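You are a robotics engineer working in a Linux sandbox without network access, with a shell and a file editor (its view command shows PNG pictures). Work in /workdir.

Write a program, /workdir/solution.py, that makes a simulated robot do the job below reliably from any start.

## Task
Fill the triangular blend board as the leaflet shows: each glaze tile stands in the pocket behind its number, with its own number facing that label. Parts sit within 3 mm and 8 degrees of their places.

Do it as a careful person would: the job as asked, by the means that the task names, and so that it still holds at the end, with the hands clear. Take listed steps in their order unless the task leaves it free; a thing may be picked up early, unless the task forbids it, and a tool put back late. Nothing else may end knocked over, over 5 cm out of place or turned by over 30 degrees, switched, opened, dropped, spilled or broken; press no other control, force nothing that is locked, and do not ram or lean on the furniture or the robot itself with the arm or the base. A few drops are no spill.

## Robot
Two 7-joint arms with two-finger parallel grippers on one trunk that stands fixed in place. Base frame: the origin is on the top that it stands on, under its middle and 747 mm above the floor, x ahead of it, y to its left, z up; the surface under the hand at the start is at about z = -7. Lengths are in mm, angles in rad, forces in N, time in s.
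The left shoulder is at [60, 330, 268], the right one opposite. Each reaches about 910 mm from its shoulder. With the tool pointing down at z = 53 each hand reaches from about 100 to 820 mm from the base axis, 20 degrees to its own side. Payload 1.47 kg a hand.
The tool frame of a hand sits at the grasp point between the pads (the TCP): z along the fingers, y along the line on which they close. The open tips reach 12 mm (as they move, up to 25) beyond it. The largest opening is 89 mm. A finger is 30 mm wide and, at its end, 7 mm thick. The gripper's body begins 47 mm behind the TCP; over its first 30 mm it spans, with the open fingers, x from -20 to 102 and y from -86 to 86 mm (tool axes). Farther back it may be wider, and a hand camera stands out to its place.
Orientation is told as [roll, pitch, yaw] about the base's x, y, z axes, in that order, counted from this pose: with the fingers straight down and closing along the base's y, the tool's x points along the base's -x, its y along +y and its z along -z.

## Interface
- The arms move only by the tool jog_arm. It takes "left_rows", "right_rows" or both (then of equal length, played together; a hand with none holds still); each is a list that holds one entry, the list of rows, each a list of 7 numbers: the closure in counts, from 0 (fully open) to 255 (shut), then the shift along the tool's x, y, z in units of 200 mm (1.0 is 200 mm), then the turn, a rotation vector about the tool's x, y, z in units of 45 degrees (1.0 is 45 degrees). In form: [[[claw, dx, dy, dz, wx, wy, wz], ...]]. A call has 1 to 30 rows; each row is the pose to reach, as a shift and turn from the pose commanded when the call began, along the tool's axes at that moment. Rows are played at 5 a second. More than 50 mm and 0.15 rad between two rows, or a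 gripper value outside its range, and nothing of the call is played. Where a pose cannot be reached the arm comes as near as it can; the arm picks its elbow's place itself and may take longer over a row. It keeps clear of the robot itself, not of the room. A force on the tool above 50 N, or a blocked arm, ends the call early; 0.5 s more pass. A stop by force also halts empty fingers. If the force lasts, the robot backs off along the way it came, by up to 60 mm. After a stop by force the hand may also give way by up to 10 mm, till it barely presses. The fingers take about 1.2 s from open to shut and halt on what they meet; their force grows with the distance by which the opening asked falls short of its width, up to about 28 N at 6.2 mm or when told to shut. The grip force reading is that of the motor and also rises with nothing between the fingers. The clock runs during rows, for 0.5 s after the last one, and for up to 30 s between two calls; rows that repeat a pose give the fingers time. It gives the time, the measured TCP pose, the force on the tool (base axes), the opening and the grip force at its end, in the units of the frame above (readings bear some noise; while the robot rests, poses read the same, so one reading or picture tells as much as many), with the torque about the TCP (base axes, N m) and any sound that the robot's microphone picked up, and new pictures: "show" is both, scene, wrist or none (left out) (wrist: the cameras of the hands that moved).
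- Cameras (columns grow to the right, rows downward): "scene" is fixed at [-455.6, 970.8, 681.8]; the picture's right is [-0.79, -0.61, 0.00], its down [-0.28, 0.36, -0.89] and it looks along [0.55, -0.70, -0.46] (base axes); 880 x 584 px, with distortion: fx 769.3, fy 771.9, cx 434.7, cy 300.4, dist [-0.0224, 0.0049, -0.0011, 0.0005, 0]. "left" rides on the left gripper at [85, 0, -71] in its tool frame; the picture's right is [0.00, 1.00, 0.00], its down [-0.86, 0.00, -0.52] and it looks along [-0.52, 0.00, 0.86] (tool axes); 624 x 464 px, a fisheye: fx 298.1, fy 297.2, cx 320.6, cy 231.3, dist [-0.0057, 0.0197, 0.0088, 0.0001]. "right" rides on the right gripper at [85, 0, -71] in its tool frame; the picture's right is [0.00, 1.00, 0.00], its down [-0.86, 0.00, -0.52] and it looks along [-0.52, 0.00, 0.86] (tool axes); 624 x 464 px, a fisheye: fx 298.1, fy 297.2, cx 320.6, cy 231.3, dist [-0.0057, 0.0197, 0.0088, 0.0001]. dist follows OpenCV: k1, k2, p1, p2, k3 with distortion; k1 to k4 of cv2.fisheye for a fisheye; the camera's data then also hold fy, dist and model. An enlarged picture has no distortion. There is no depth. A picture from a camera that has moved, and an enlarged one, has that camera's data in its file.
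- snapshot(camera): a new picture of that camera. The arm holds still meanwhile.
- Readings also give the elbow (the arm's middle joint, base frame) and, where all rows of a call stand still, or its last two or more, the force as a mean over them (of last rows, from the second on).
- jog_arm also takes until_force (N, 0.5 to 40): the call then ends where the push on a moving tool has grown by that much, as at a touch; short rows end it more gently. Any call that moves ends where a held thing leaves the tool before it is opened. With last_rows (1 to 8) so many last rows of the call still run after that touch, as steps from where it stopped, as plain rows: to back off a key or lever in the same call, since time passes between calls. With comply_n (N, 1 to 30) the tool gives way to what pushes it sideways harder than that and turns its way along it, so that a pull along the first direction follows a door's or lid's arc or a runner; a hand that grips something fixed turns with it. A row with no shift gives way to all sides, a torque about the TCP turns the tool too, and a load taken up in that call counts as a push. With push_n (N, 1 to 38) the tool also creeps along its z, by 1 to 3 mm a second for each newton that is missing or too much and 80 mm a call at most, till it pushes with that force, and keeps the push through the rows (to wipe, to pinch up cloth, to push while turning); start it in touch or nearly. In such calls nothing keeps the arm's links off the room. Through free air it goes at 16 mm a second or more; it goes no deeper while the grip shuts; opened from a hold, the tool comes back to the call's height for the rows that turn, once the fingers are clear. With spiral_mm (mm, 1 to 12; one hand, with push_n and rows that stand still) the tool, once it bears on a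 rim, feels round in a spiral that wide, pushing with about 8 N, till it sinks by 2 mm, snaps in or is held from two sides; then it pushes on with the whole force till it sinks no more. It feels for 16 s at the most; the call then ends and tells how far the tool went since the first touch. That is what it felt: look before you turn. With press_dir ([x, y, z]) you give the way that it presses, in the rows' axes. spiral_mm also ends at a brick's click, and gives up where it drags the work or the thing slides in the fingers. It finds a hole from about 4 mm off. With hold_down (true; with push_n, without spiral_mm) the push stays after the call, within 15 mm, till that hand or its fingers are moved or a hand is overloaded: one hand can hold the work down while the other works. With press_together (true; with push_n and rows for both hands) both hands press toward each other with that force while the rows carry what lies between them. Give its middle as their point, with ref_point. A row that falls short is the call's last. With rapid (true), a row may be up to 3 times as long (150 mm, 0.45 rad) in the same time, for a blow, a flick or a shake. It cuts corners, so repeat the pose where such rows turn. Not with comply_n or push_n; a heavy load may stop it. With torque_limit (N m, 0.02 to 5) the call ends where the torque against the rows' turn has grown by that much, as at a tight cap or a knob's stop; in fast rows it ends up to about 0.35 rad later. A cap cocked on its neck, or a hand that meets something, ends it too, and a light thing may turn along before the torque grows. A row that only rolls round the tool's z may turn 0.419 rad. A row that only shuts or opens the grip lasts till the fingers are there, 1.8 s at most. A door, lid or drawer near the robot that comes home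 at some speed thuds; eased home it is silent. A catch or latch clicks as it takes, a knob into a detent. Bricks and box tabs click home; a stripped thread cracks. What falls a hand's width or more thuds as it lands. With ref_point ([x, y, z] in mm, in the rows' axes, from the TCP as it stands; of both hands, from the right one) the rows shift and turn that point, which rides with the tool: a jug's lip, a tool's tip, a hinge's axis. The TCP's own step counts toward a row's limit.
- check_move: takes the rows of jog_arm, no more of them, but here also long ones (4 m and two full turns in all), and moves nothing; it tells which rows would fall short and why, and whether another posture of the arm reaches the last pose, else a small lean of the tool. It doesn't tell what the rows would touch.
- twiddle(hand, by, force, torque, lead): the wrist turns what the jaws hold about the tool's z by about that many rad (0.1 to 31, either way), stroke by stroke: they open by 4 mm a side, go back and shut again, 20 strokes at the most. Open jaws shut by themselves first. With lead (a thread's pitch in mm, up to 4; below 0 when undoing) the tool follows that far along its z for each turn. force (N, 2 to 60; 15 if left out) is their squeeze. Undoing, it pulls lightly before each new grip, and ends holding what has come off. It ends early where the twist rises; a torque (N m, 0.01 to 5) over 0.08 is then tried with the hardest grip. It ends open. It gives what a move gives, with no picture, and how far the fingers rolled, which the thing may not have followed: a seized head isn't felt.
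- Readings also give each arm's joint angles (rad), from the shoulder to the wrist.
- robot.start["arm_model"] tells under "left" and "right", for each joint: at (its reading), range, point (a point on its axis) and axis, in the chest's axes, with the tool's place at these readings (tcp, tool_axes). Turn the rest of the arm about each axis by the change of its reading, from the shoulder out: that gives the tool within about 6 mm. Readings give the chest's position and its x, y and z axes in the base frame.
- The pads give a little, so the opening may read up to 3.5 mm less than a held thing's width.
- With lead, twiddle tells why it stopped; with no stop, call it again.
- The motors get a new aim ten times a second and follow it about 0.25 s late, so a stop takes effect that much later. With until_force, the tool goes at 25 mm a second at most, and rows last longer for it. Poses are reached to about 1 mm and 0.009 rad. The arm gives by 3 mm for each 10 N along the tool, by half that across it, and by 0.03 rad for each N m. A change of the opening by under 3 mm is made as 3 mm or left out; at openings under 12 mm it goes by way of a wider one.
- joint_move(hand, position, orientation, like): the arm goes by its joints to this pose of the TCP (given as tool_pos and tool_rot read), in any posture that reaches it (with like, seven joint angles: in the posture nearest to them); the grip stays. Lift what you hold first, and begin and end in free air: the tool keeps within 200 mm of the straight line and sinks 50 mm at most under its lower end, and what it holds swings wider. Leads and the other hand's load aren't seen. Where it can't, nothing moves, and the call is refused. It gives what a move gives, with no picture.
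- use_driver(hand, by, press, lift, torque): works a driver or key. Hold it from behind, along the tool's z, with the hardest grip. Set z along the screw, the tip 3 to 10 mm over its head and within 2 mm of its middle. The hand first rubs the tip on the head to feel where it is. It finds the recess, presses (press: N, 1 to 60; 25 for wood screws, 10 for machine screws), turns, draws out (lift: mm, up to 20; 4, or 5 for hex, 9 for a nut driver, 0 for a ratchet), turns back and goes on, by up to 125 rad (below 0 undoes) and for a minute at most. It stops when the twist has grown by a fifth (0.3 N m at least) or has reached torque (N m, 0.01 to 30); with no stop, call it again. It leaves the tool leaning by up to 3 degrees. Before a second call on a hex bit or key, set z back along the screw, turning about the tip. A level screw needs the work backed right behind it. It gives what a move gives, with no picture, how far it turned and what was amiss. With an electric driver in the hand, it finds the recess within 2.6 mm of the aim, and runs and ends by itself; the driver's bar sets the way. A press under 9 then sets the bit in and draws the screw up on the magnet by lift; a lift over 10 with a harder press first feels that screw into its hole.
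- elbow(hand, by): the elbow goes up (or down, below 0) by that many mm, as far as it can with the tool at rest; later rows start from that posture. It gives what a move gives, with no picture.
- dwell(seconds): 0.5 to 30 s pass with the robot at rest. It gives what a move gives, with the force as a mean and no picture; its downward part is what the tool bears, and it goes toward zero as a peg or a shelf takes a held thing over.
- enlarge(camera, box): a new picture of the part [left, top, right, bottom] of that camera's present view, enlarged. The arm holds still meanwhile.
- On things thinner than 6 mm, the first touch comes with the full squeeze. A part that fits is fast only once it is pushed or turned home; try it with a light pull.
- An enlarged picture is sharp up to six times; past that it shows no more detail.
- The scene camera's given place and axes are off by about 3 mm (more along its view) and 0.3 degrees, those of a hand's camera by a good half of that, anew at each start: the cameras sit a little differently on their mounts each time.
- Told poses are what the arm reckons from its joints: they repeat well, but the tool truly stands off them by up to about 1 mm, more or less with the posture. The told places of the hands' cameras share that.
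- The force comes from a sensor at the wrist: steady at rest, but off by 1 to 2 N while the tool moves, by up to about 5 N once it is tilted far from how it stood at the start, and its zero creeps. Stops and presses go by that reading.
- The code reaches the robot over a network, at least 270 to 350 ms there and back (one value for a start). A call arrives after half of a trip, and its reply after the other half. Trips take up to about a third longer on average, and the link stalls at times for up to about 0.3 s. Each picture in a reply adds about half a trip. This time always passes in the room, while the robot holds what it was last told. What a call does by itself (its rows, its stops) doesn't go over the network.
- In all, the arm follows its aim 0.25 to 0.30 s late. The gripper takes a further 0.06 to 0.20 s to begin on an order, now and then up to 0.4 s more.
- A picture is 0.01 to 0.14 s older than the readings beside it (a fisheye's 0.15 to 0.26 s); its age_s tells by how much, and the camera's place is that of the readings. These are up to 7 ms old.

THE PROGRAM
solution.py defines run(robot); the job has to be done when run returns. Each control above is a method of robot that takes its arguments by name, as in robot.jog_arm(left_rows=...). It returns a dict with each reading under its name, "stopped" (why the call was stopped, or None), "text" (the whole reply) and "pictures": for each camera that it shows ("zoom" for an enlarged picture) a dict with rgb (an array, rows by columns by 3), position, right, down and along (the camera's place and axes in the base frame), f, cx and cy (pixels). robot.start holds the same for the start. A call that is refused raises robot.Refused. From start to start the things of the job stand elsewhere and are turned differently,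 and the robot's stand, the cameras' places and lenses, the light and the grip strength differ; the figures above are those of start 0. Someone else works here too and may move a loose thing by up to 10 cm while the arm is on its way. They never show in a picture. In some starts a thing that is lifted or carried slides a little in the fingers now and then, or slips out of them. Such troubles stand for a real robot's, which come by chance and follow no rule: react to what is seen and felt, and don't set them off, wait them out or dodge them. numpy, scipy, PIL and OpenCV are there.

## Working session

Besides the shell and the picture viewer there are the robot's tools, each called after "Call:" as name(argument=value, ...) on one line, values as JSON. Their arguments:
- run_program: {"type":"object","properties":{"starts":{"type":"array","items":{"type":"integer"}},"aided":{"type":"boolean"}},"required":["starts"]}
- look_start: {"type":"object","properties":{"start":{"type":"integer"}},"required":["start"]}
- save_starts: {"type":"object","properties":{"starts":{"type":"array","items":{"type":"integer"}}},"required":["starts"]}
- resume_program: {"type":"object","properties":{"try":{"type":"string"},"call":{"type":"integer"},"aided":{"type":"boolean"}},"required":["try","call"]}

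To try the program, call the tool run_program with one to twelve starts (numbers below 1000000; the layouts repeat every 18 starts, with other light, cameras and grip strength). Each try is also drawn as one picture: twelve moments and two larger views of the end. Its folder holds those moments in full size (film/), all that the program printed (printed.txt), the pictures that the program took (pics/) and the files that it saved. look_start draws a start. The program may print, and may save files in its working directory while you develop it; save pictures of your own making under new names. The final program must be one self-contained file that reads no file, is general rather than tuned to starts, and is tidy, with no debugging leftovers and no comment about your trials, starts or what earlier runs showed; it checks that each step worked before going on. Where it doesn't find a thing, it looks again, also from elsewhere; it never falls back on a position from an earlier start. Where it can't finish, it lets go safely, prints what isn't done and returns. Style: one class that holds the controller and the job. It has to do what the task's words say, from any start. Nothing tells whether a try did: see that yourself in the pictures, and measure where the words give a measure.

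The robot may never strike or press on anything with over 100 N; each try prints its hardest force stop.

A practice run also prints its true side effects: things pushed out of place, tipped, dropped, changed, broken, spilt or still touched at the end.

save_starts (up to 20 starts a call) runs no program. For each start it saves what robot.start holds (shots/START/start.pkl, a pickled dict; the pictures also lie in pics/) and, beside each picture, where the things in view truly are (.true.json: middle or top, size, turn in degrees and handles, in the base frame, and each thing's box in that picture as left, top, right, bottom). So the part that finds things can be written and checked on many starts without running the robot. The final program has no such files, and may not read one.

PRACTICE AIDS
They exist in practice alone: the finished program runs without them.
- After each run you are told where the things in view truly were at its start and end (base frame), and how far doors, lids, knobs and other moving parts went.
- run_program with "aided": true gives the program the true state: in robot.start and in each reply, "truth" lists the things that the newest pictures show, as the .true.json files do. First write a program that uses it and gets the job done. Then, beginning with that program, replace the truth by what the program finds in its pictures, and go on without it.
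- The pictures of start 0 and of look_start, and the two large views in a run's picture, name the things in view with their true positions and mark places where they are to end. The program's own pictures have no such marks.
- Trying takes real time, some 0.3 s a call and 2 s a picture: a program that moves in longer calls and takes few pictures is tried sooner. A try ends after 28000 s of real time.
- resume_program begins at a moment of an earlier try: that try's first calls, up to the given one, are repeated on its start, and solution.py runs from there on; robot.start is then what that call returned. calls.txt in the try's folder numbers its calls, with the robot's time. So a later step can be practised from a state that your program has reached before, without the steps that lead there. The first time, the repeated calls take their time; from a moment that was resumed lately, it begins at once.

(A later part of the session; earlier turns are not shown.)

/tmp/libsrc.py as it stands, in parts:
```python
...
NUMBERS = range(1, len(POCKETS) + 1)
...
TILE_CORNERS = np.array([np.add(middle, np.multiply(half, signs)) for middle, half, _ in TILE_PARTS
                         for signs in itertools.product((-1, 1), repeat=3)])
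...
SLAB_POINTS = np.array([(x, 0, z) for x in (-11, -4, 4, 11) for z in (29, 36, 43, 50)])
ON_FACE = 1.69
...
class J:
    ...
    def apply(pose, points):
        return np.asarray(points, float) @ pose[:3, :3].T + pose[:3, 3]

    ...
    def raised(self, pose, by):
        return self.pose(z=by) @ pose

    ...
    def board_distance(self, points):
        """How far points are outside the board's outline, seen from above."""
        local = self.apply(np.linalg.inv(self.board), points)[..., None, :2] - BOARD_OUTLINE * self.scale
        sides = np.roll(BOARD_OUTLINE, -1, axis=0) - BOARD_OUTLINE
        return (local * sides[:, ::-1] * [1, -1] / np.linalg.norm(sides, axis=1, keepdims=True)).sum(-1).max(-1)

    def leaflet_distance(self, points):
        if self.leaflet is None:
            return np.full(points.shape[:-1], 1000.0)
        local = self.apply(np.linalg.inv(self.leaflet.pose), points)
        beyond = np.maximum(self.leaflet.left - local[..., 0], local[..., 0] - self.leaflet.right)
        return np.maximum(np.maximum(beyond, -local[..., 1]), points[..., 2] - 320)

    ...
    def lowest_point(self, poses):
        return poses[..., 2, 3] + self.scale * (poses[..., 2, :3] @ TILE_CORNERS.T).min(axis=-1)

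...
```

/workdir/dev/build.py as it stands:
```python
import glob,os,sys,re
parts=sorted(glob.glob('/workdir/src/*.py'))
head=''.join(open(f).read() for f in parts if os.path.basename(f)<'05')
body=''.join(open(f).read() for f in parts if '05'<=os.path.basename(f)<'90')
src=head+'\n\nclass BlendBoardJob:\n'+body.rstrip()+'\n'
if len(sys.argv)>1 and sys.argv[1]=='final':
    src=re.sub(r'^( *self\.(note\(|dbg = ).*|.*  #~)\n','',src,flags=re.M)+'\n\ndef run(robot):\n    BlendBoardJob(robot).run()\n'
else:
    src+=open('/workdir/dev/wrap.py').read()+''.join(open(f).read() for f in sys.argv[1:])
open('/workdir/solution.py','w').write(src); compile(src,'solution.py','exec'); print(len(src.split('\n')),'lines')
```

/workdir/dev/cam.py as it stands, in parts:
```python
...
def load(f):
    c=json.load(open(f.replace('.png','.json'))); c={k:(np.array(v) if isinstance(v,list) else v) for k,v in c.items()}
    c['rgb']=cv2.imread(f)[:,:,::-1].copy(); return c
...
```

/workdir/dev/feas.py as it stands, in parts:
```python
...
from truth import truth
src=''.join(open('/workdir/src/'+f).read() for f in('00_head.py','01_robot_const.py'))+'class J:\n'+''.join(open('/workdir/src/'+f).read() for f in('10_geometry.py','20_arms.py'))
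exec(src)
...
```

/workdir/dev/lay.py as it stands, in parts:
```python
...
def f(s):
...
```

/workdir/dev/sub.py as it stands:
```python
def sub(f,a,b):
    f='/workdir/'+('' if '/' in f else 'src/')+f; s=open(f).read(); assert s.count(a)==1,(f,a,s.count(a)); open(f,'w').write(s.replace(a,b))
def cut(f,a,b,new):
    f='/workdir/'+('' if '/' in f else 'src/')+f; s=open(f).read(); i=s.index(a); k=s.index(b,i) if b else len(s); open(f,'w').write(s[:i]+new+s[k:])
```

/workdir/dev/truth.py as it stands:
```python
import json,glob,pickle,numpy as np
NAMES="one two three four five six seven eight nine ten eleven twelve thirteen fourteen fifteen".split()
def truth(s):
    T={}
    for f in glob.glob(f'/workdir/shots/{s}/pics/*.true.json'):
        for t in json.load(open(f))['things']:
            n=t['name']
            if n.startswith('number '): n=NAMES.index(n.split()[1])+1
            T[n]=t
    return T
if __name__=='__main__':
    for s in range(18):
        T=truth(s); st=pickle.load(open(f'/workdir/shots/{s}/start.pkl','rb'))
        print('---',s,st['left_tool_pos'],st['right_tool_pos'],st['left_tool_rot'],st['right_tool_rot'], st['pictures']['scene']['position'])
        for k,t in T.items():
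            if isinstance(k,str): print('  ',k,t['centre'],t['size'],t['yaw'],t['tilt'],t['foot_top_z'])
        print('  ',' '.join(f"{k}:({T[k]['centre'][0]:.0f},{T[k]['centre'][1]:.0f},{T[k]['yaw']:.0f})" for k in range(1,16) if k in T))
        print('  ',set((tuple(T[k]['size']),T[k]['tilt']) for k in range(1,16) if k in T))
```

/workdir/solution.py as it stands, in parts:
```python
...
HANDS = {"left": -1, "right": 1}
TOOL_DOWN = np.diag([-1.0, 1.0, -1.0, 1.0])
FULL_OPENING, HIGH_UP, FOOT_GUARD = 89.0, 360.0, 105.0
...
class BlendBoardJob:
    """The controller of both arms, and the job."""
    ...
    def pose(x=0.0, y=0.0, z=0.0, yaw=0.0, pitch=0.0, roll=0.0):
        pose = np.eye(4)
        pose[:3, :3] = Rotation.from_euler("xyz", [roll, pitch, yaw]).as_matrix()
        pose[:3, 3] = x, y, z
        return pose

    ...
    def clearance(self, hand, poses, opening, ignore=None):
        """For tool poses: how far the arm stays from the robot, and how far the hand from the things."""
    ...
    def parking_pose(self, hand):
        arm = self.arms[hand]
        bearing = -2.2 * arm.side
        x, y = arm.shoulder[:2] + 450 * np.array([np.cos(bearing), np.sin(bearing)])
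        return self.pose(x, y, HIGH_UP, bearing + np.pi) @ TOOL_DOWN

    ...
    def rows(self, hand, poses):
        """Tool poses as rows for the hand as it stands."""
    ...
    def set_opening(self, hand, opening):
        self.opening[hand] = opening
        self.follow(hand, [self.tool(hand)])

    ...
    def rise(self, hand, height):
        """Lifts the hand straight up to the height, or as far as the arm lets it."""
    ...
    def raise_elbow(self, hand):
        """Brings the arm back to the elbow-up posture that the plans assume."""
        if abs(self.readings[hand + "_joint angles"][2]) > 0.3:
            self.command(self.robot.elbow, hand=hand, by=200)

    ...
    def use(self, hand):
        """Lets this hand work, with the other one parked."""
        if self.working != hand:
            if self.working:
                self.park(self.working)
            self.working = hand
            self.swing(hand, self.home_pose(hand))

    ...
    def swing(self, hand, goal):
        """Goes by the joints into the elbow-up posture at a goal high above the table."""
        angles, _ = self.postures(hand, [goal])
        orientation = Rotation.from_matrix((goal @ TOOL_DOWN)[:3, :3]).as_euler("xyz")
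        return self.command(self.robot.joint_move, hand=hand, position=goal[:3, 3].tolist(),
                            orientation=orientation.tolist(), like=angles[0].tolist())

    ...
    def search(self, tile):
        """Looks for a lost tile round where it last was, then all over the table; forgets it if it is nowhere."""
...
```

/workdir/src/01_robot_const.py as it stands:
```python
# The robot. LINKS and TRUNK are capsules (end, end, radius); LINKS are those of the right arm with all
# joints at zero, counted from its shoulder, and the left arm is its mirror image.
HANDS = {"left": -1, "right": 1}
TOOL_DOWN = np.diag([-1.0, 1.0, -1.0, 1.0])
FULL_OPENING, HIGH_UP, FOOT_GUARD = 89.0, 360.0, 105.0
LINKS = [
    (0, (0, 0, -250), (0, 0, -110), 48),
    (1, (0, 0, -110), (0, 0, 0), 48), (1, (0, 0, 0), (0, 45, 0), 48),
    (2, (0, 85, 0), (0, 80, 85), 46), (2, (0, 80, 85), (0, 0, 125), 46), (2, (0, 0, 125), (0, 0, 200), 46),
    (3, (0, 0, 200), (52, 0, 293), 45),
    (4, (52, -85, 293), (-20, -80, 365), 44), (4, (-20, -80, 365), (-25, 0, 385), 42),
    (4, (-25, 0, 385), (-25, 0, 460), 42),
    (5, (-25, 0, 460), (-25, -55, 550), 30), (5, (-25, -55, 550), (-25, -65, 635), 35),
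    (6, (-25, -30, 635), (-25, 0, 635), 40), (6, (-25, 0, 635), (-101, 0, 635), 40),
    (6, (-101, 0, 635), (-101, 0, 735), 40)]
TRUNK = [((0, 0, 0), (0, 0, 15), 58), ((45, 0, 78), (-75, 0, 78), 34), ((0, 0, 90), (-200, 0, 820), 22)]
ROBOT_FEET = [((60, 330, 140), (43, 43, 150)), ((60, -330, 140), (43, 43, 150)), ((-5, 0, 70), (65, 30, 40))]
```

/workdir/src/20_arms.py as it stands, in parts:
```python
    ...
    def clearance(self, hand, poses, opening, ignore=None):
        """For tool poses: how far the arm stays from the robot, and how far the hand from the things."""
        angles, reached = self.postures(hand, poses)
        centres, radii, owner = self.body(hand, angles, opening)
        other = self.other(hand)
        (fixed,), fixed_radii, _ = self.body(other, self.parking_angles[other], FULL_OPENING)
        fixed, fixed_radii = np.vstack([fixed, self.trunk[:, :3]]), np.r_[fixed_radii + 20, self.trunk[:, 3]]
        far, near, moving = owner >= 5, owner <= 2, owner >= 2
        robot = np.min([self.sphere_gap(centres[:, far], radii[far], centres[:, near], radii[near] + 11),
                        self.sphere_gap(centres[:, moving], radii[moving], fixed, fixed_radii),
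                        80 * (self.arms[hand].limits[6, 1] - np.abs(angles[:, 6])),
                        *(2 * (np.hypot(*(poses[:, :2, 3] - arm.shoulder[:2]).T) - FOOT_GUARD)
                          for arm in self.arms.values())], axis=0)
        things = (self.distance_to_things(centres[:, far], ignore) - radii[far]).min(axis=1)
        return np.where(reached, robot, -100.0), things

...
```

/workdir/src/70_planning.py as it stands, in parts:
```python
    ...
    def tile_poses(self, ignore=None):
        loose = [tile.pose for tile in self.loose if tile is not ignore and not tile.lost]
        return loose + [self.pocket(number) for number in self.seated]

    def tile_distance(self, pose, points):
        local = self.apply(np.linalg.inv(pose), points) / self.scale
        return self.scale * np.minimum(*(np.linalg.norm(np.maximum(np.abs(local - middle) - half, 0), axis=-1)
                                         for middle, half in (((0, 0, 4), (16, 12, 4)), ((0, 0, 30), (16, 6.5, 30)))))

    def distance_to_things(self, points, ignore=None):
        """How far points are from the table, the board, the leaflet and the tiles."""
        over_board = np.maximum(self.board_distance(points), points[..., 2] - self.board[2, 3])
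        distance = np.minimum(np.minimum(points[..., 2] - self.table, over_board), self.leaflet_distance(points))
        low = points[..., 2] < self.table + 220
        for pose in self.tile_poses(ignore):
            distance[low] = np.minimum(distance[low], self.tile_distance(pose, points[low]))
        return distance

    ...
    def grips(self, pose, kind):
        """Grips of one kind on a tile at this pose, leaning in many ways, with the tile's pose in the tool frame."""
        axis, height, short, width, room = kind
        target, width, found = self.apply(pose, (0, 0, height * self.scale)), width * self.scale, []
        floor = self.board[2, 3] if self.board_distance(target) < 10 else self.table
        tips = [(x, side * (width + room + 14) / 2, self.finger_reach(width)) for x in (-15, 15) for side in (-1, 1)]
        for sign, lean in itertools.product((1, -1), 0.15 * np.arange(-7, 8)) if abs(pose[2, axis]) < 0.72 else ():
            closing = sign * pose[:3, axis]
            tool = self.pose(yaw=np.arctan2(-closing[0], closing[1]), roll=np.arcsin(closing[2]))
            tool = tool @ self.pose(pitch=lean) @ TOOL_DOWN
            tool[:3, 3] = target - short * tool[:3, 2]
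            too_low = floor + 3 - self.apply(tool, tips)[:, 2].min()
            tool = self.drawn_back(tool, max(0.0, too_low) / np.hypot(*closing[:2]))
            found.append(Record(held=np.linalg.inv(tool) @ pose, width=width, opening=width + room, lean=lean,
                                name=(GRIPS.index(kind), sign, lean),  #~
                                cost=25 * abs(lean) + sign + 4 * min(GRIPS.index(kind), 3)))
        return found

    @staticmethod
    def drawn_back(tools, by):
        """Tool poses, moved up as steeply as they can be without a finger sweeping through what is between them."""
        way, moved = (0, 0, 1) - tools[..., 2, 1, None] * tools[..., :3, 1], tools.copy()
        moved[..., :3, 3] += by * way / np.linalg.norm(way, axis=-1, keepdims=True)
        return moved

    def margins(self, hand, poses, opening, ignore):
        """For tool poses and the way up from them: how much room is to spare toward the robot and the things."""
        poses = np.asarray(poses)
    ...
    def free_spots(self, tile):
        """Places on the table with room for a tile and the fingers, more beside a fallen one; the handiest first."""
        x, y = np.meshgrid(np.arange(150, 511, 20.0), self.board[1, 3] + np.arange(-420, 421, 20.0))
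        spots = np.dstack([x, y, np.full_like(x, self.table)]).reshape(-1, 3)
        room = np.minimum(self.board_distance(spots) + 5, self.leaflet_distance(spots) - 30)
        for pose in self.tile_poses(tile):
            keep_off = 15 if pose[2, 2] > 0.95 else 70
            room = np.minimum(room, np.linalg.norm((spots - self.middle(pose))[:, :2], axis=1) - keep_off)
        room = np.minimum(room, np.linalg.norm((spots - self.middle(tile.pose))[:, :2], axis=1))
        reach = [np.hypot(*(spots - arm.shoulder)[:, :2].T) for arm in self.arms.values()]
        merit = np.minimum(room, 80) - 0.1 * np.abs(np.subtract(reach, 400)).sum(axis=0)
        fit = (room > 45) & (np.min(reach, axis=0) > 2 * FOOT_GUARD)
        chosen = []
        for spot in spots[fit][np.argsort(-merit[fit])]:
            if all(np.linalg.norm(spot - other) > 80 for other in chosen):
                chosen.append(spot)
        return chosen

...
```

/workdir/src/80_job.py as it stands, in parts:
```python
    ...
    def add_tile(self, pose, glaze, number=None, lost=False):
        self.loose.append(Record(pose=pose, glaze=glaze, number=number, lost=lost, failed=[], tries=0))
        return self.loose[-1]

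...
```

```bash
cd /workdir && cp solution.py dev/final_v1.py && cat > dev/x_foot.py <<'EOF'


def run(robot):
    import re
    j = BlendBoardJob(robot); j.note = lambda *a: None; j.table = -8; hand = 'left'
    for h in HANDS: j.rise(h, HIGH_UP)
    j.swing('right', j.parking_pose('right')); j.use(hand); S = j.arms[hand].shoulder
    j.board = j.pose(2000, 0, 20); out = open('foot.txt', 'w')
    for bearing in (0.3, 1.3):
        for turn in (0, 0.8, 1.57, 2.3, 3.14, -0.8):
            def P(r, z, lean): return j.pose(S[0] + r * np.cos(bearing), S[1] + r * np.sin(bearing), z, bearing + turn, lean) @ TOOL_DOWN
            j.rise(hand, 250)
            if not j.swing(hand, P(230, 150, 0)): print('no swing', bearing, turn, file=out); continue
            j.raise_elbow(hand)
            for opening in (0, 48, 70):
                j.set_opening(hand, opening); j.set_opening(hand, opening)
                for lean in (-0.9, -0.6, -0.3, 0, 0.3, 0.6, 0.9):
                    radii = np.arange(190, 55, -5)
                    path = [P(230, 100, lean / 2), P(220, 50, lean), P(200, 14, lean)] + [P(r, 14, lean) for r in radii]
                    text = robot.check_move(**j.rows(hand, path))['text']
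                    m = re.search(r'short: row (\d+).*?\(row \d+: ([^;]*);', text)
                    mine = j.clearance(hand, np.array(path[3:]), opening)[0]
                    k = int(m.group(1)) - 4 if m else 26
                    print(bearing, turn, opening, lean, 'first bad r', radii[max(k, 0)], m and m.group(2), '| mine', radii[np.argmax(mine < 3)], 'margin at last good', mine[max(k - 1, 0)].round(), file=out)
    out.close()
EOF
python3 dev/build.py dev/x_foot.py
```

```text
1681 lines
```

Call:
run_program(starts=[11], aided=true)

```text
start 11: the program ran to its end; ended at 260 s after 364 calls; force stops 0; side effects: none; picture: runs/023_start11/film.png
truly, at the start (base frame, mm): number one tile middle [318.0, 266.0, 20.0], turned -96.0 degrees; number two tile middle [179.0, -292.0, 20.0], turned -77.0 degrees; number three tile middle [378.0, 287.0, 20.0], turned -74.0 degrees; number four tile middle [213.0, -171.0, 21.0], turned -67.0 degrees; number five tile middle [193.0, 386.0, 21.0], turned -107.0 degrees; number six tile middle [391.0, -169.0, 21.0], turned -53.0 degrees; number seven tile middle [176.0, 227.0, 20.0], turned -84.0 degrees; number eight tile middle [501.0, 315.0, 20.0], turned -75.0 degrees; number nine tile middle [350.0, 340.0, 20.0], turned -134.0 degrees; number ten tile middle [344.0, -238.0, 20.0], turned -122.0 degrees; number eleven tile middle [463.0, -247.0, 21.0], turned -80.0 degrees; number twelve tile middle [139.0, 426.0, 20.0], turned -89.0 degrees; number thirteen tile middle [259.0, 290.0, 20.0], turned -89.0 degrees; number fourteen tile middle [292.0, -169.0, 21.0], turned 90.0 degrees; number fifteen tile middle [341.0, -181.0, 21.0], turned -87.0 degrees; blend board middle [378.0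, 51.0, 5.0], turned -88.0 degrees
truly, at the end (base frame, mm): number one tile middle [318.0, 266.0, 20.0], turned -96.0 degrees; number two tile middle [179.0, -292.0, 20.0], turned -77.0 degrees; number three tile middle [378.0, 287.0, 20.0], turned -74.0 degrees; number four tile middle [213.0, -171.0, 21.0], turned -67.0 degrees; number five tile middle [193.0, 386.0, 21.0], turned -107.0 degrees; number six tile middle [391.0, -169.0, 21.0], turned -53.0 degrees; number seven tile middle [176.0, 227.0, 20.0], turned -84.0 degrees; number eight tile middle [501.0, 315.0, 20.0], turned -75.0 degrees; number nine tile middle [350.0, 340.0, 20.0], turned -134.0 degrees; number ten tile middle [344.0, -238.0, 20.0], turned -122.0 degrees; number eleven tile middle [463.0, -247.0, 21.0], turned -80.0 degrees; number twelve tile middle [139.0, 426.0, 20.0], turned -89.0 degrees; number thirteen tile middle [259.0, 290.0, 20.0], turned -89.0 degrees; number fourteen tile middle [292.0, -169.0, 21.0], turned 90.0 degrees; number fifteen tile middle [341.0, -181.0, 21.0], turned -87.0 degrees
```

```bash
cd /workdir && python3 - <<'EOF'
import re,collections
D=collections.OrderedDict(); why=collections.Counter()
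for l in open('runs/023_start11/foot.txt'):
    m=re.match(r'(\S+) (\S+) (\S+) (\S+) first bad r (\d+) (.*) \| mine (\d+) margin at last good (\S+)',l)
    if not m: print(l.strip()); continue
    w=m.group(6); why[w]+=1
    D.setdefault(m.groups()[:3],[]).append(f"{m.group(5)}{list(why).index(w) and 'abcdef'[list(why).index(w)] or 'a'}/{m.group(7)}({float(m.group(8)):.0f})".ljust(15))
print(list(why))
for k,v in D.items(): print(' '.join(k).ljust(13),*v)
EOF
```

```text
["the arm would meet the robot's body", 'joint 4 at its end (1 is at the shoulder)', 'joint 2, 4 at its end (1 is at the shoulder)', 'joint 4, 7 at its end (1 is at the shoulder)']
0.3 0 0       190a/190(-100)  190b/190(-100)  190a/190(-100)  190a/190(-100)  150a/190(-100)  120a/190(-100)  80a/190(-100)  
0.3 0 48      190a/190(-100)  190b/190(-100)  190a/190(-100)  190a/190(-100)  150a/190(-100)  120a/190(-100)  80a/190(-100)  
0.3 0 70      190a/190(-100)  190b/190(-100)  190a/190(-100)  190a/190(-100)  150a/190(-100)  120a/190(-100)  80a/190(-100)  
0.3 0.8 0     190b/190(-100)  190a/190(-100)  190a/190(-100)  175a/190(-100)  115a/165(-100)  105a/105(5)     85a/190(-100)  
0.3 0.8 48    190b/190(-100)  190a/190(-100)  190a/190(-100)  175a/190(-100)  115a/165(-100)  105a/105(5)     95a/190(-100)  
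0.3 0.8 70    190b/190(-100)  190a/190(-100)  190a/190(-100)  175a/190(-100)  115a/165(-100)  105a/105(5)     100a/190(-100) 
0.3 1.57 0    130a/115(17)    130a/150(-100)  155a/190(-100)  175a/190(-100)  155a/190(-100)  135a/150(-100)  125a/180(-100) 
0.3 1.57 48   145a/125(23)    150a/150(23)    155a/190(-100)  175a/190(-100)  155a/190(-100)  145a/150(-100)  140a/180(-100) 
0.3 1.57 70   150a/130(24)    155a/150(24)    160a/190(-100)  175a/190(-100)  160a/190(-100)  150a/150(18)    145a/180(-100) 
0.3 2.3 0     85a/105(-30)    95a/105(-10)    110a/165(-100)  175a/190(-100)  190a/190(-100)  190a/190(-100)  190a/190(-100) 
0.3 2.3 48    100a/105(0)     105a/105(10)    115a/165(-100)  175a/190(-100)  190a/190(-100)  190a/190(-100)  190a/190(-100) 
0.3 2.3 70    105a/105(7)     110a/105(13)    120a/165(-100)  175a/190(-100)  190a/190(-100)  190a/190(-100)  190a/190(-100) 
0.3 3.14 0    80a/105(-40)    85a/105(-30)    100a/150(-100)  175a/190(-100)  190b/190(-100)  190c/190(-100)  190b/190(-100) 
0.3 3.14 48   75a/105(-50)    80a/105(-40)    100a/150(-100)  175a/190(-100)  190b/190(-100)  190c/190(-100)  190b/190(-100) 
0.3 3.14 70   70a/105(-60)    75a/105(-50)    100a/150(-100)  175a/190(-100)  190b/190(-100)  190c/190(-100)  190b/190(-100) 
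0.3 -0.8 0    190b/190(-100)  190a/190(-100)  190a/190(-100)  190a/190(-100)  130d/165(-100)  105a/105(5)     85a/190(-100)  
0.3 -0.8 48   190b/190(-100)  190a/190(-100)  190a/190(-100)  190a/190(-100)  130d/165(-100)  105a/105(5)     100a/190(-100) 
0.3 -0.8 70   190b/190(-100)  190a/190(-100)  190a/190(-100)  190a/190(-100)  130d/165(-100)  110a/105(5)     105a/190(-100) 
1.3 0 0       190b/190(-100)  190b/190(-100)  190a/190(-100)  190a/190(-100)  140a/190(-100)  120a/190(-100)  70a/190(-100)  
1.3 0 48      190b/190(-100)  190b/190(-100)  190a/190(-100)  190a/190(-100)  140a/190(-100)  120a/190(-100)  70a/190(-100)  
1.3 0 70      190b/190(-100)  190b/190(-100)  190a/190(-100)  190a/190(-100)  140a/190(-100)  120a/190(-100)  70a/190(-100)  
1.3 0.8 0     190b/190(-100)  190a/190(-100)  190a/190(-100)  175a/190(-100)  115a/165(-100)  100a/105(-0)    80a/190(-100)  
1.3 0.8 48    190b/190(-100)  190a/190(-100)  190a/190(-100)  175a/190(-100)  115a/165(-100)  100a/105(-0)    80a/190(-100)  
1.3 0.8 70    190b/190(-100)  190a/190(-100)  190a/190(-100)  175a/190(-100)  115a/165(-100)  100a/105(-0)    85a/190(-100)  
1.3 1.57 0    120a/115(8)     120a/150(-100)  155a/190(-100)  175a/190(-100)  155a/190(-100)  115a/150(-100)  105a/180(-100) 
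1.3 1.57 48   135a/125(14)    140a/150(-100)  155a/190(-100)  175a/190(-100)  155a/190(-100)  135a/150(-100)  125a/180(-100) 
1.3 1.57 70   145a/130(20)    155a/150(24)    155a/190(-100)  175a/190(-100)  155a/190(-100)  135a/150(-100)  135a/180(-100) 
1.3 2.3 0     80a/105(-40)    90a/105(-20)    110a/165(-100)  175a/190(-100)  190a/190(-100)  190a/190(-100)  190a/190(-100) 
1.3 2.3 48    90a/105(-20)    95a/105(-10)    110a/165(-100)  175a/190(-100)  190a/190(-100)  190a/190(-100)  190a/190(-100) 
1.3 2.3 70    100a/105(-0)    100a/105(-0)    110a/165(-100)  175a/190(-100)  190a/190(-100)  190a/190(-100)  190a/190(-100) 
1.3 3.14 0    70a/105(-60)    70a/105(-60)    95a/150(-100)   175a/190(-100)  190b/190(-100)  190c/190(-100)  190b/190(-100) 
1.3 3.14 48   70a/105(-60)    75a/105(-50)    95a/150(-100)   175a/190(-100)  190b/190(-100)  190c/190(-100)  190b/190(-100) 
1.3 3.14 70   65a/105(-70)    70a/105(-60)    95a/150(-100)   175a/190(-100)  190b/190(-100)  190c/190(-100)  190b/190(-100) 
1.3 -0.8 0    190b/190(-100)  190a/190(-100)  190a/190(-100)  180a/190(-100)  130d/165(-100)  95a/105(-100)   80a/190(-100)  
1.3 -0.8 48   190b/190(-100)  190a/190(-100)  190a/190(-100)  180a/190(-100)  130d/165(-100)  95a/105(-100)   90a/190(-100)  
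1.3 -0.8 70   190b/190(-100)  190a/190(-100)  190a/190(-100)  180a/190(-100)  130d/165(-100)  100a/105(-0)    95a/190(-100)  
```

```bash
cd /workdir && python3 dev/build.py >/dev/null; cat dev/lib.py dev/lay.py | head -60; python3 - <<'EOF'
import json,cv2,numpy as np
ims=[]
for n in ('492','495','500'):
    d=json.load(open(f'/workdir/runs/022_start101/pics/{n}_zoom.json')); im=cv2.imread(f'/workdir/runs/022_start101/pics/{n}_zoom.png')
    R=np.c_[d['right'],d['down'],d['along']]
    def pr(P): l=(np.array(P,float)-d['position'])@R; return (l[:,:2]/l[:,2:]*d['f']+[d['cx'],d['cy']]).round().astype(np.int32)
    for z in (0,-9): cv2.polylines(im,[pr([(60+a*73,330+b*73,z) for a,b in((1,1),(1,-1),(-1,-1),(-1,1))])],True,(0,255,0),1)
    t=np.linspace(0,6.28,60)
    for r,z in ((63,8),(44,30)): cv2.polylines(im,[pr(np.c_[60+r*np.cos(t),330+r*np.sin(t),0*t+z])],True,(0,0,255),1)
    ims.append(im)
print(im.shape); cv2.imwrite('/tmp/m.png',np.hstack(ims))
EOF
```

```text
import os; os.environ['OMP_NUM_THREADS']=os.environ['OPENBLAS_NUM_THREADS']='1'
import sys,glob,time; sys.path.insert(0,'/workdir/dev')
parts=sorted(glob.glob('/workdir/src/*.py'))
src=''.join(open(f).read() for f in parts if os.path.basename(f)<'05')+'\n\nclass J:\n'+''.join(open(f).read() for f in parts if '05'<=os.path.basename(f)<'90')
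open('/tmp/libsrc.py','w').write(src); exec(compile(src,'/tmp/libsrc.py','exec'))
from data import *
np.set_printoptions(suppress=True,precision=2,linewidth=200)
def prep(d):
    for v in d.views:
        if not hasattr(v,'told'): v.told=v.pose.copy()
        v.tones=cv2.GaussianBlur(16*np.sqrt(v.rgb,dtype=np.float32),(0,0),.7)
    return d
def mk():
    j=J.__new__(J); j.scale=1.; j.seated={}; j.table=0.; j.mounts={h:np.eye(4) for h in HANDS}; j.fine_ridges=j.tile_ridges(4); j.coarse_ridges=j.tile_ridges(12); return j
def draw(j,v,P,col=(0,255,0),im=None,r=12):
    im=v.rgb.copy() if im is None else im
    for p in j.project(v,P).reshape(-1,2): 
        if np.abs(p).max()<5000: cv2.circle(im,tuple(np.round(p*16).astype(int)),r,col,-1,cv2.LINE_AA,4)
    return im
class Views:
    def __init__(s,p): s.f=sorted(glob.glob(p+'/v/*.pkl'))
    def __len__(s): return len(s.f)
    def raw(s,i): return Record(**pickle.load(open(s.f[i],'rb')))
    def __getitem__(s,i):
        v=s.raw(i); v.rgb=cv2.imdecode(v.rgb,1)[:,:,::-1].copy(); v.tones=cv2.GaussianBlur(16*np.sqrt(v.rgb,dtype=np.float32),(0,0),.7); return v
def rload(r):
    p=sorted(glob.glob(f'/workdir/runs/{r}'))[-1]; d=pickle.load(open(p+'/data.pkl','rb'))
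    return Record(views=Views(p),figures=d['figures'],glazes=d['glazes'],start=d['start'],path=p)
def at(d,i):
    v=d.views[i]
    j=J(Record(start=d.start)) if not hasattr(d,'j') else d.j; d.j=j; j.note=lambda *a:print('  note',*a)
    vars(j).update(pickle.loads(v.state)); j.figures=d.figures; j.glazes=d.glazes; v.tool=v.told@np.linalg.inv(j.lenses[v.hand]); return j,v
def tr(v,n): return v.truth.get(f'number {NAMES[n-1]} tile' if isinstance(n,int) else n)
import sys; sys.path.insert(0,'/workdir/dev')
from lib import *
from truth import truth
from multiprocessing import Pool
def f(s):
    T=truth(s)
    for p in glob.glob(f'/workdir/runs/*_start{s}/v/017.pkl'):
        for k,t in pickle.load(open(p,'rb'))['truth'].items(): T[NAMES.index(k.split()[1])+1 if k.startswith('number') else k]=t
    if 'blend board' not in T: return f'{s}: no board'
    j=J(Record(start=pickle.load(open(f'/workdir/shots/{s}/start.pkl','rb')))); b=T['blend board']; j.scale=k=b['size'][0]/361.8; j.table=b['foot_top_z'][0]
    j.board=j.pose(*b['centre'][:2],j.table+28.5*k,np.radians(b['yaw']))@j.pose(y=3.5*k)
    j.leaflet=Record(pose=j.board@j.pose(0,136.5*k+30,-28.5*k,roll=-.47),left=-250,right=250)
    return j,T
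    for n in range(1,16):
        t=tiles.get(n)
        for _ in range(4 if t else 0):
            p=j.plan(t,n)
            if p is None: out+=f'{n}:NONE '; break
            h,g,pl=p; j.working=h; m=j.margins(h,[e@np.linalg.inv(g.held) for e in (t.pose,pl[0] if pl else j.pocket(n))],g.opening,t)
            if pl or abs(g.lean)>.35 or m.min()<8: out+=f"{n}{'R' if pl else ''}:{h[0]}{g.name[0]}{g.lean:+.2f}({m[0]:.0f},{m[1]:.0f}) "
            if not pl: break
            t.pose=pl[0]
        if t: j.forget(t)
        j.seated.add(n)
    return out+f'{time.time()-t0:.0f}s'

(624, 624, 3)
```

View /tmp/m.png

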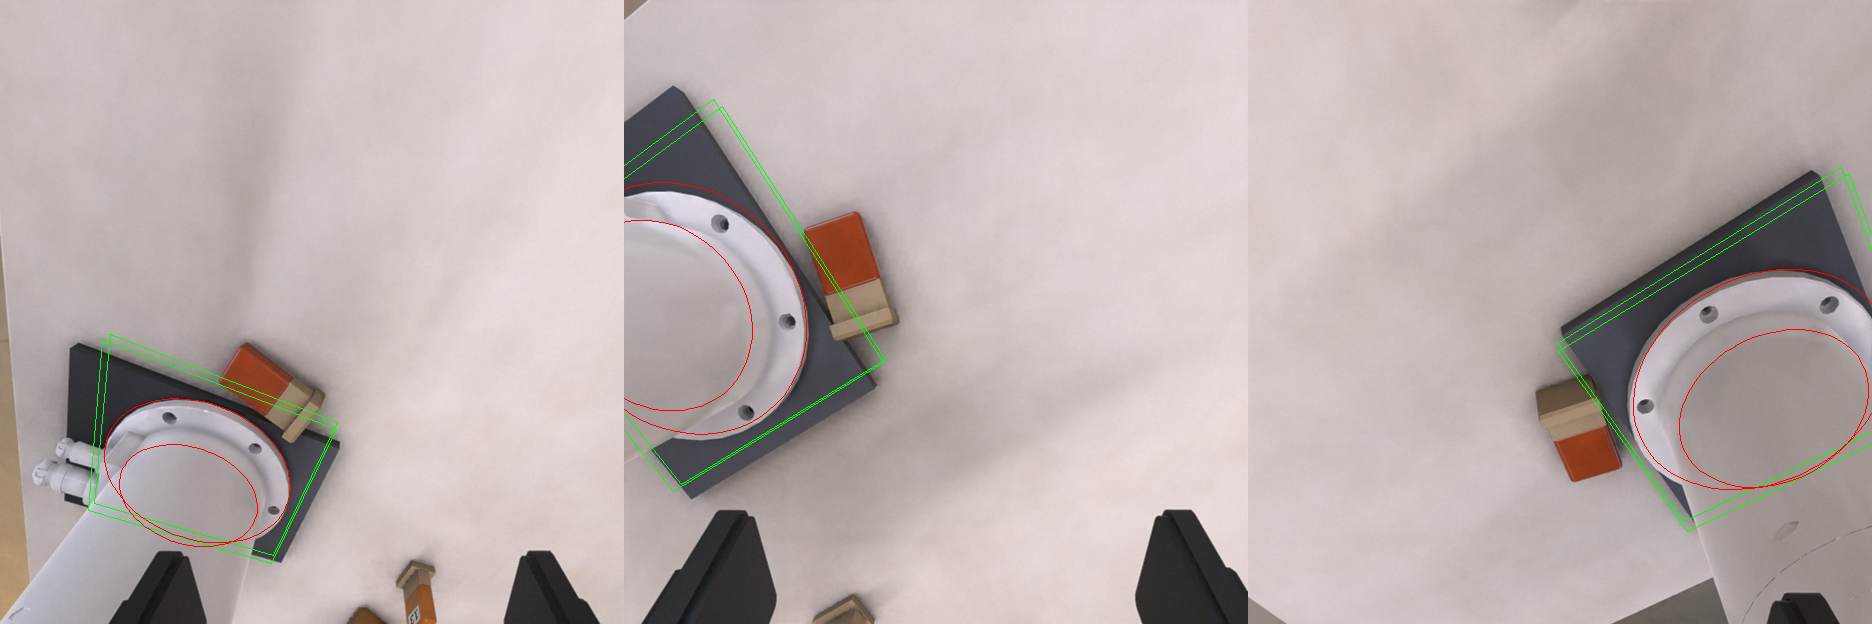

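```bash
cd /workdir/dev && cat > t_foot.py <<'EOF'
from lay import *
import re
j,T=f(11); S=j.arms['left'].shoulder; D=[]
for l in open('/workdir/runs/023_start11/foot.txt'):
    m=re.match(r'(\S+) (\S+) (\S+) (\S+) first bad r (\d+) (.*) \| mine (\d+) margin at last good (\S+)',l)
    b,t,o,le,r=map(float,m.groups()[:5])
    if abs(le)>.5 and r<190 and not (t==0 and le==.6): D.append((j.pose(S[0]+(r+2.5)*np.cos(b),S[1]+(r+2.5)*np.sin(b),14,b+t,le)@TOOL_DOWN,o,b,t,le,r))
def res(x):
    a,b,c,R,dx=x
    return np.array([min(np.hypot(*(j.apply(P,(0,s*(a+b*o),-c))-S)[:2]-(dx,0)) for s in(-1,1))-R for P,o,*_ in D])
r=least_squares(res,[30,.3,45,90,0]); print(r.x,r.fun.std(),np.abs(r.fun).max())
r=least_squares(lambda x:res([*x,0]),[30,.3,45,90]); print(r.x,r.fun.std(),np.abs(r.fun).max())
for d,e in zip(D,r.fun): 
    if abs(e)>7: print(d[1:],round(e))
print(res([52,1/6,55,0,0]).round())
import json
def back(n,px,z):
    d=json.load(open(f'/workdir/runs/022_start101/pics/{n}_zoom.json')); R=np.c_[d['right'],d['down'],d['along']]
    w=R@np.r_[(np.array(px)-[d['cx'],d['cy']])/d['f'],1]; return d['position']+w*(z-d['position'][2])/w[2]
print(back('492',(70,349),0),back('492',(339,449),0),back('495',(675-624,86),0),back('495',(875-624,385),0),back('495',(692-624,498),0),back('500',(1564-1248,338),0),back('500',(1820-1248,176),0))
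EOF
python3 t_foot.py
```

```text
[ 12.42   0.34  58.14 111.61  11.2 ] 4.886826043206426 11.233135676587281
[ 11.34   0.34  58.93 119.5 ] 6.566220883227713 13.844090645593852
(0.0, 0.3, 0.0, 0.9, 80.0) 10
(48.0, 0.3, 0.0, 0.9, 80.0) 12
(70.0, 0.3, 0.0, 0.9, 80.0) 14
(0.0, 0.3, 0.8, 0.6, 105.0) 7
(0.0, 0.3, 1.57, -0.9, 130.0) 10
(0.0, 0.3, 1.57, 0.6, 135.0) 11
(48.0, 0.3, 1.57, -0.9, 145.0) 9
(48.0, 0.3, 1.57, -0.6, 150.0) 10
(70.0, 0.3, 1.57, -0.6, 155.0) 7
(0.0, 0.3, 3.14, -0.9, 80.0) 10
(48.0, 0.3, 3.14, -0.9, 75.0) 7
(0.0, 0.3, -0.8, 0.6, 105.0) 7
(70.0, 0.3, -0.8, 0.9, 105.0) 9
(48.0, 1.3, 0.8, 0.9, 80.0) -11
(70.0, 1.3, 0.8, 0.6, 100.0) -8
(70.0, 1.3, 0.8, 0.9, 85.0) -9
(0.0, 1.3, 1.57, 0.6, 115.0) -8
(0.0, 1.3, 1.57, 0.9, 105.0) -13
(48.0, 1.3, 1.57, 0.9, 125.0) -9
(70.0, 1.3, 1.57, -0.6, 155.0) 7
(70.0, 1.3, 1.57, 0.6, 135.0) -12
(70.0, 1.3, 1.57, 0.9, 135.0) -7
(0.0, 1.3, 2.3, -0.6, 90.0) -8
(48.0, 1.3, 2.3, -0.6, 95.0) -11
(70.0, 1.3, 2.3, -0.6, 100.0) -10
(0.0, 1.3, 3.14, -0.6, 70.0) -13
(70.0, 1.3, 3.14, -0.6, 70.0) -8
(48.0, 1.3, -0.8, 0.6, 95.0) -10
(70.0, 1.3, -0.8, 0.6, 100.0) -8
[136. 139. 141. 109. 105. 107. 111. 107. 115.  91.  86.  91.  87.  97.  98.  93.  93.  99.  99.  94.  94. 102.  98. 113. 105. 116. 108. 136. 129. 135. 128. 132. 126. 109. 105. 107. 115. 111. 119.
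 127. 130. 132. 105. 101. 103. 101. 103. 104.  83.  77.  73.  70.  89.  88.  84.  80.  94.  99.  80.  86.  99.  94. 105.  97. 112. 100. 127. 116. 130. 124. 128. 122. 101. 101.  99. 108. 103. 111.]
[-29.66 388.85   0.  ] [140.87 389.25   0.  ] [-26.49 391.33   0.  ] [141.31 392.38   0.  ] [142.39 263.52   0.  ] [137.24 396.58   0.  ] [138.69 267.67   0.  ]
```

```bash
cd /workdir/dev && cat >> t_foot.py <<'EOF'
import lib; lib.FOOT_GUARD=-100
for P,o,b,t,le,r in D:
    m=j.clearance('left',P[None],o)[0][0]
    if m>-100: print((b,t,le,o,r),round(m),end='; ')
EOF
python3 t_foot.py | tail -1; cat cases.py | head -30; cat t_drop.py | head -40
```

```text
(0.3, 0.8, 0.6, 0.0, 105.0) 5; (0.3, 0.8, 0.6, 48.0, 105.0) 5; (0.3, 0.8, 0.6, 70.0, 105.0) 5; (0.3, 1.57, -0.9, 0.0, 130.0) 14; (0.3, 1.57, -0.9, 48.0, 145.0) 21; (0.3, 1.57, -0.9, 70.0, 150.0) 22; (0.3, 1.57, -0.6, 70.0, 155.0) 22; (0.3, 2.3, -0.9, 0.0, 85.0) 7; (0.3, 2.3, -0.6, 0.0, 95.0) 20; (0.3, 2.3, -0.9, 48.0, 100.0) 5; (0.3, 2.3, -0.6, 48.0, 105.0) 12; (0.3, 2.3, -0.9, 70.0, 105.0) 5; (0.3, 2.3, -0.6, 70.0, 110.0) 11; (0.3, 3.14, -0.9, 0.0, 80.0) -4; (0.3, 3.14, -0.6, 0.0, 85.0) 5; (0.3, 3.14, -0.9, 48.0, 75.0) 0; (0.3, 3.14, -0.6, 48.0, 80.0) 7; (0.3, 3.14, -0.9, 70.0, 70.0) 4; (0.3, 3.14, -0.6, 70.0, 75.0) 9; (0.3, -0.8, 0.6, 0.0, 105.0) 5; (0.3, -0.8, 0.6, 48.0, 105.0) 5; (0.3, -0.8, 0.6, 70.0, 110.0) 5; (1.3, 1.57, -0.9, 0.0, 120.0) 6; (1.3, 1.57, -0.9, 48.0, 135.0) 12; (1.3, 1.57, -0.9, 70.0, 145.0) 17; (1.3, 1.57, -0.6, 70.0, 155.0) 22; (1.3, 2.3, -0.9, 0.0, 80.0) 3; (1.3, 2.3, -0.9, 48.0, 90.0) -5; (1.3, 2.3, -0.6, 48.0, 95.0) 2; (1.3, 2.3, -0.9, 70.0, 100.0) 0; (1.3, 2.3, -0.6, 70.0, 100.0) 1; (1.3, 3.14, -0.9, 0.0, 70.0) -14; (1.3, 3.14, -0.9, 48.0, 70.0) -4; (1.3, 3.14, -0.6, 48.0, 75.0) 2; (1.3, 3.14, -0.9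, 70.0, 65.0) 0; from lib import *
import re
def own_glazes(d):
    f=d.path+'/own.pkl'
    if os.path.exists(f): return pickle.load(open(f,'rb'))
    G={}
    for i in range(len(d.views)):
        if d.views.raw(i).kind!='inspect' or i+1>=len(d.views): continue
        j,_=at(d,i+1); v=d.views[i]
        for t in j.loose:
            if t.number and t.number not in G and j.trust(v,j.middle(t.pose)[None])[0]>.5: G[t.number]=j.glaze_of([v],t.pose)
    pickle.dump(G,open(f,'wb')); return G
def drops(d):
    L=open(d.path+'/log.txt').read().split('\n'); out=[]
    for k,l in enumerate(L):
        if 'DROPPED' in l:
            idx=[]
            for m in L[k+1:]:
                if 'view' in m and 'views_around' in m: idx.append(int(re.search(r'view (\d+)',m).group(1)))
                elif 'stray' in m or 'view' in m or 'plan' in m: break
            if idx: out.append(idx[:5])
    return out
def stray_truth(j,v):
    known=[j.middle(p) for p in j.tile_poses()]; lost=[t for t in j.loose if t.lost]
    c=[(np.linalg.norm(np.subtract(tr(v,n)['centre'],lost[-1].pose[:3,3])[:2]),n) for n in range(1,16) if tr(v,n) and min(np.linalg.norm(k-tr(v,n)['centre']) for k in known)>12]
    return (lost[-1].number or min(c)[1]), lost[-1]
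from cases import *
from multiprocessing import Pool
def one(a):
    r,idx=a; d=rload(r); G=own_glazes(d)
    j,v=at(d,idx[-1]); V=[d.views[i] for i in idx]; n,lost=stray_truth(j,v); t=tr(v,n); c=np.array(t['centre'])
    g=G.get(n,lost.glaze) if r<"019" else lost.glaze; L=[]; V=[j.mark_glaze(w,g) for w in V]; spots=j.glaze_spots(V,lost.pose[:2,3],(170,170),18); rank=np.flatnonzero(np.linalg.norm((np.array(spots)-c)[:,:2],axis=1)<28)[:1]
    def note(*a):
        if a[0]=='spot': L.extend(j.dbg)
    j.note=note; t0=time.time()
    if os.environ.get('ALL'):
        for s in spots: j.glaze_spots=lambda *a,s=s:[s]; p=j.stray_tile(V,g,lost.pose[:2,3],(170,170))
    else: p=j.stray_tile(V,g,lost.pose[:2,3],(170,170))
    f=lambda q,s:(round(float(s),2),round(float(j.glaze_match(V,j.apply(q,j.scale*SLAB_POINTS)).mean()),2),round(float(j.likeness(V,q[None])[0]),2),int(j.could_rest(q)))
    ok=lambda q:np.linalg.norm(j.middle(q)-c)<5 and abs(np.degrees(np.arccos(np.clip(q[2,2],-1,1)))-t['tilt'])<10
    T=sorted([f(q,s) for q,s in L if ok(q)])[-1:]; F=sorted([f(q,s) for q,s in L if np.linalg.norm(j.middle(q)-c)>25])[-2:]; W=sorted([f(q,s) for q,s in L if not ok(q) and np.linalg.norm(j.middle(q)-c)<25])[-1:]
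    return f"{r} {idx[0]} t{n} {c} {t.get('tilt')} rank{rank} {None if p is None else bool(ok(p))} true {T} wrong {W} false {F} {time.time()-t0:.0f}s"
if __name__=='__main__':
    A=[]
    for a in sys.argv[1:]:
        r,*s=a.split(':'); d=rload(r); own_glazes(d); A+=[(r,idx) for idx in drops(d) if not s or str(idx[0]) in s[0].split(',')]
    with Pool(2) as P:
        for l in P.imap(one,A):
            print(l.split()[-1],end=' ',flush=True) if ' True ' in l else print('\n',l,flush=True)
```

```bash
cd /workdir && cp -r src /tmp/src_v1 && cat > /tmp/e.py <<'EOF'
import sys; sys.path.insert(0,'/workdir/dev')
from sub import sub
sub('01_robot_const.py','FULL_OPENING, HIGH_UP, FOOT_GUARD = 89.0, 360.0, 105.0','FULL_OPENING, HIGH_UP = 89.0, 360.0')
sub('01_robot_const.py','''counted from its shoulder, and the left arm is its mirror image.
''','''counted from its shoulder, and the left arm is its mirror image. ROBOT_FEET and
# BASE_PLATES are boxes (middle, half size).
''')
sub('01_robot_const.py','''((-5, 0, 70), (65, 30, 40))]
''','''((-5, 0, 70), (65, 30, 40))]
BASE_PLATES = [((56, 330, -20), (85, 65, 20)), ((56, -330, -20), (85, 65, 20))]
''')
sub('20_arms.py','''np.abs(angles[:, 6])),
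                        *(2 * (np.hypot(*(poses[:, :2, 3] - arm.shoulder[:2]).T) - FOOT_GUARD)
                          for arm in self.arms.values())], axis=0)''','''np.abs(angles[:, 6]))], axis=0)''')
sub('70_planning.py','> 2 * FOOT_GUARD)','> 210)')
sub('70_planning.py','''    def tile_distance(self, pose, points):
        local = self.apply(np.linalg.inv(pose), points) / self.scale
        return self.scale * np.minimum(*(np.linalg.norm(np.maximum(np.abs(local - middle) - half, 0), axis=-1)
                                         for middle, half in (((0, 0, 4), (16, 12, 4)), ((0, 0, 30), (16, 6.5, 30)))))
''','''    @staticmethod
    def box_distance(points, boxes):
        return np.min([np.linalg.norm(np.maximum(np.abs(points - middle) - half, 0), axis=-1)
                       for middle, half in boxes], axis=0)

    def tile_distance(self, pose, points):
        local = self.apply(np.linalg.inv(pose), points) / self.scale
        return self.scale * self.box_distance(local, [((0, 0, 4), (16, 12, 4)), ((0, 0, 30), (16, 6.5, 30))])
''')
sub('70_planning.py','''        """How far points are from the table, the board, the leaflet and the tiles."""
        over_board = np.maximum(self.board_distance(points), points[..., 2] - self.board[2, 3])
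        distance = np.minimum(np.minimum(points[..., 2] - self.table, over_board), self.leaflet_distance(points))
''','''        """How far points are from the table, the arms' base plates, the board, the leaflet and the tiles."""
        distance = np.min([points[..., 2] - self.table, self.box_distance(points, BASE_PLATES),
                           np.maximum(self.board_distance(points), points[..., 2] - self.board[2, 3]),
                           self.leaflet_distance(points)], axis=0)
''')
sub('70_planning.py','''        floor = self.board[2, 3] if self.board_distance(target) < 10 else self.table
''','''        floor = self.board[2, 3] if self.board_distance(target) < 10 else max(self.table, self.lowest_point(pose) - 1)
''')
EOF
python3 /tmp/e.py; cd dev; cat > t_mc2.py <<'EOF'
from t_mc import *
import t_mc
def near():
    out=[]
    for s in range(18):
        j,T=f(s)
        for n in NUMBERS:
            c=np.array(T[n]['centre'][:2]); d=min(np.linalg.norm(c-p) for p in((60,330),(60,-330),(0,0)))
            if d<150: out.append((s,n,round(d)))
    return out
N=near()
def setup2(seed):
    R=np.random.default_rng(seed); s,n,_=N[seed%len(N)]; j,T=f(s); j.note=lambda *a:None; j.working='left'
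    tiles=[Record(number=k,pose=j.pose(*T[k]['centre'][:2],j.table,np.radians(T[k]['yaw']))) for k in NUMBERS]; j.loose=[]; j.seated=set(range(1,n)); j.glazes={k:np.ones(3) for k in NUMBERS}
    for t in tiles[n:]: j.add_tile(t.pose,np.ones(3),t.number)
    a=tiles[n-1].pose[:3,3]
    for _ in range(1000):
        c=a+R.normal(0,30,3)
        att=[j.pose(roll=ON_FACE),j.pose(pitch=np.pi/2),np.eye(4),j.pose(pitch=np.pi)][R.choice(4,p=[.42,.42,.13,.03])]
        p=j.pose(*c,R.uniform(0,6.28))@att@j.pose(z=-30); C=j.apply(p,j.scale*TILE_CORNERS); bd=j.board_distance(C)
        if bd.min()<0<bd.max()+3: continue
        p=j.raised(p,(j.table if bd.min()>0 else j.board[2,3])-j.lowest_point(p)); C=j.apply(p,j.scale*np.vstack([TILE_CORNERS,SLAB_POINTS]))
        if j.box_distance(C*[1,1,0],BASE_PLATES).min()>0 and np.hypot(*C[:,:2].T).min()>58 and all(j.tile_distance(q,C).min()>.5 and j.tile_distance(p,j.apply(q,j.scale*TILE_CORNERS)).min()>.5 for q in j.tile_poses()): break
    if seed==10**6: pass
    return j,n,j.add_tile(p,np.ones(3),n)
t_mc.setup=setup2
if __name__=='__main__':
    print(len(N),N)
    import collections; c=collections.Counter()
    with Pool(2) as P:
        for ok,l,k in P.imap(one,eval(sys.argv[1])):
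            c[ok,k]+=1
            if not ok or k>4: print(ok,l,flush=True)
    print(sorted(c.items()))
EOF
time python3 t_mc2.py "range(160)"
```

```text
26 [(0, 2, 140), (1, 2, 126), (1, 4, 142), (3, 5, 132), (3, 7, 118), (3, 12, 98), (5, 2, 145), (5, 7, 133), (5, 12, 116), (7, 4, 127), (7, 5, 150), (9, 5, 110), (9, 7, 123), (10, 4, 128), (10, 14, 126), (11, 2, 125), (11, 5, 144), (11, 12, 124), (12, 12, 141), (13, 7, 97), (13, 12, 141), (15, 5, 128), (15, 12, 145), (15, 14, 142), (17, 4, 131), (17, 5, 118)]
[((True, 1), 15), ((True, 2), 57), ((True, 3), 84), ((True, 4), 4)]
real	1m57.152s
user	3m29.417s
sys	0m16.762s
```

```bash
cd /workdir/dev && cat > t_101.py <<'EOF'
from t_mc import *
import t_mc
def setup2(seed):
    R=np.random.default_rng(seed); j,T=f(11); n=12; j.table=-9; j.note=lambda *a:None; j.working='left'
    j.seated=set(range(1,n)); j.glazes={k:np.ones(3) for k in NUMBERS}
    for k in (13,14,15): j.add_tile(j.pose(*T[k]['centre'][:2],j.table,np.radians(T[k]['yaw'])),np.ones(3),k)
    if seed==0: p=j.pose(85,416,0,np.radians(-104))@j.pose(roll=ON_FACE)@j.pose(z=-30)
    else:
        att=[j.pose(roll=ON_FACE),j.pose(pitch=np.pi/2),np.eye(4)][R.choice(3,p=[.45,.45,.1])]; b=R.uniform(-1.9,1.9); y=R.uniform(0,6.28)
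        for r in range(70,200):
            p=j.pose(60+r*np.cos(b),330+r*np.sin(b),0,y)@att@j.pose(z=-30)
            C=j.apply(p,j.scale*np.array([(x,yy,z) for x in np.linspace(-16,16,5) for z in np.linspace(0,58,9) for yy in ((-12,12) if z<8 else (-6,6))]))
            if j.box_distance(C*[1,1,0],BASE_PLATES).min()>0: break
    p=j.raised(p,j.table-j.lowest_point(p))
    return j,n,j.add_tile(p,np.ones(3),n)
t_mc.setup=setup2
if __name__=='__main__':
    with Pool(2) as P:
        for i,(ok,l,k) in enumerate(P.imap(one,range(80))):
            if not ok or i==0 or k>3: print(ok,l,flush=True)
EOF
time python3 t_101.py; python3 t_plan.py
```

```text
True 0 t12 [ 85. 416.   0.] [ 0.   1.  -0.1] bd 195 ld 406 12l7L 12l3S 12l0P 3s
0: 7:l0+0.75(21,32) 14:l0+0.15(6,15) 2s
1: 2:l0+0.75(5,30) 2s
2: 5:l0+0.45(22,5) 12:l0+0.45(26,5) 2s
3: 5:l0+0.60(14,5) 7:l0-0.45(32,8) 10:r0+0.00(7,20) 12:l0-0.60(8,4) 14:r0-0.45(47,8) 2s
4: 7:l0-0.45(20,27) 2s
5: 7:r0-0.30(5,10) 11R:r1-0.30(17,20) 12R:l0-0.45(24,14) 4s
6: 6R:r2+0.00(15,56) 14R:r0-0.15(44,39) 15:r0-0.45(19,27) 4s
7: 5:l0+0.60(19,5) 2s
8: 2s
9: 5R:l1-0.45(22,42) 9:l0+0.30(6,8) 3s
10: 4:l0-0.30(6,10) 2s
11: 2:r0+0.75(5,28) 5:l0-0.45(19,6) 12:l0-0.45(33,6) 2s
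12: 12:l0-0.45(44,7) 2s
13: 7R:r1-0.15(1,47) 10:r0-0.45(39,26) 14R:r0-0.45(39,39) 14:r0+0.60(12,1) 15:r0-0.60(37,22) 4s
14: 5:r0+0.00(8,18) 2s
15: 5R:l1-0.45(44,16) 12R:l1-0.30(47,54) 14:r0-0.60(34,4) 4s
16: 12:l0-0.60(48,6) 2s
17: 4:r0-0.60(20,31) 5R:l1-0.45(24,51) 3s
real	1m9.537s
user	2m3.170s
sys	0m11.599s
```

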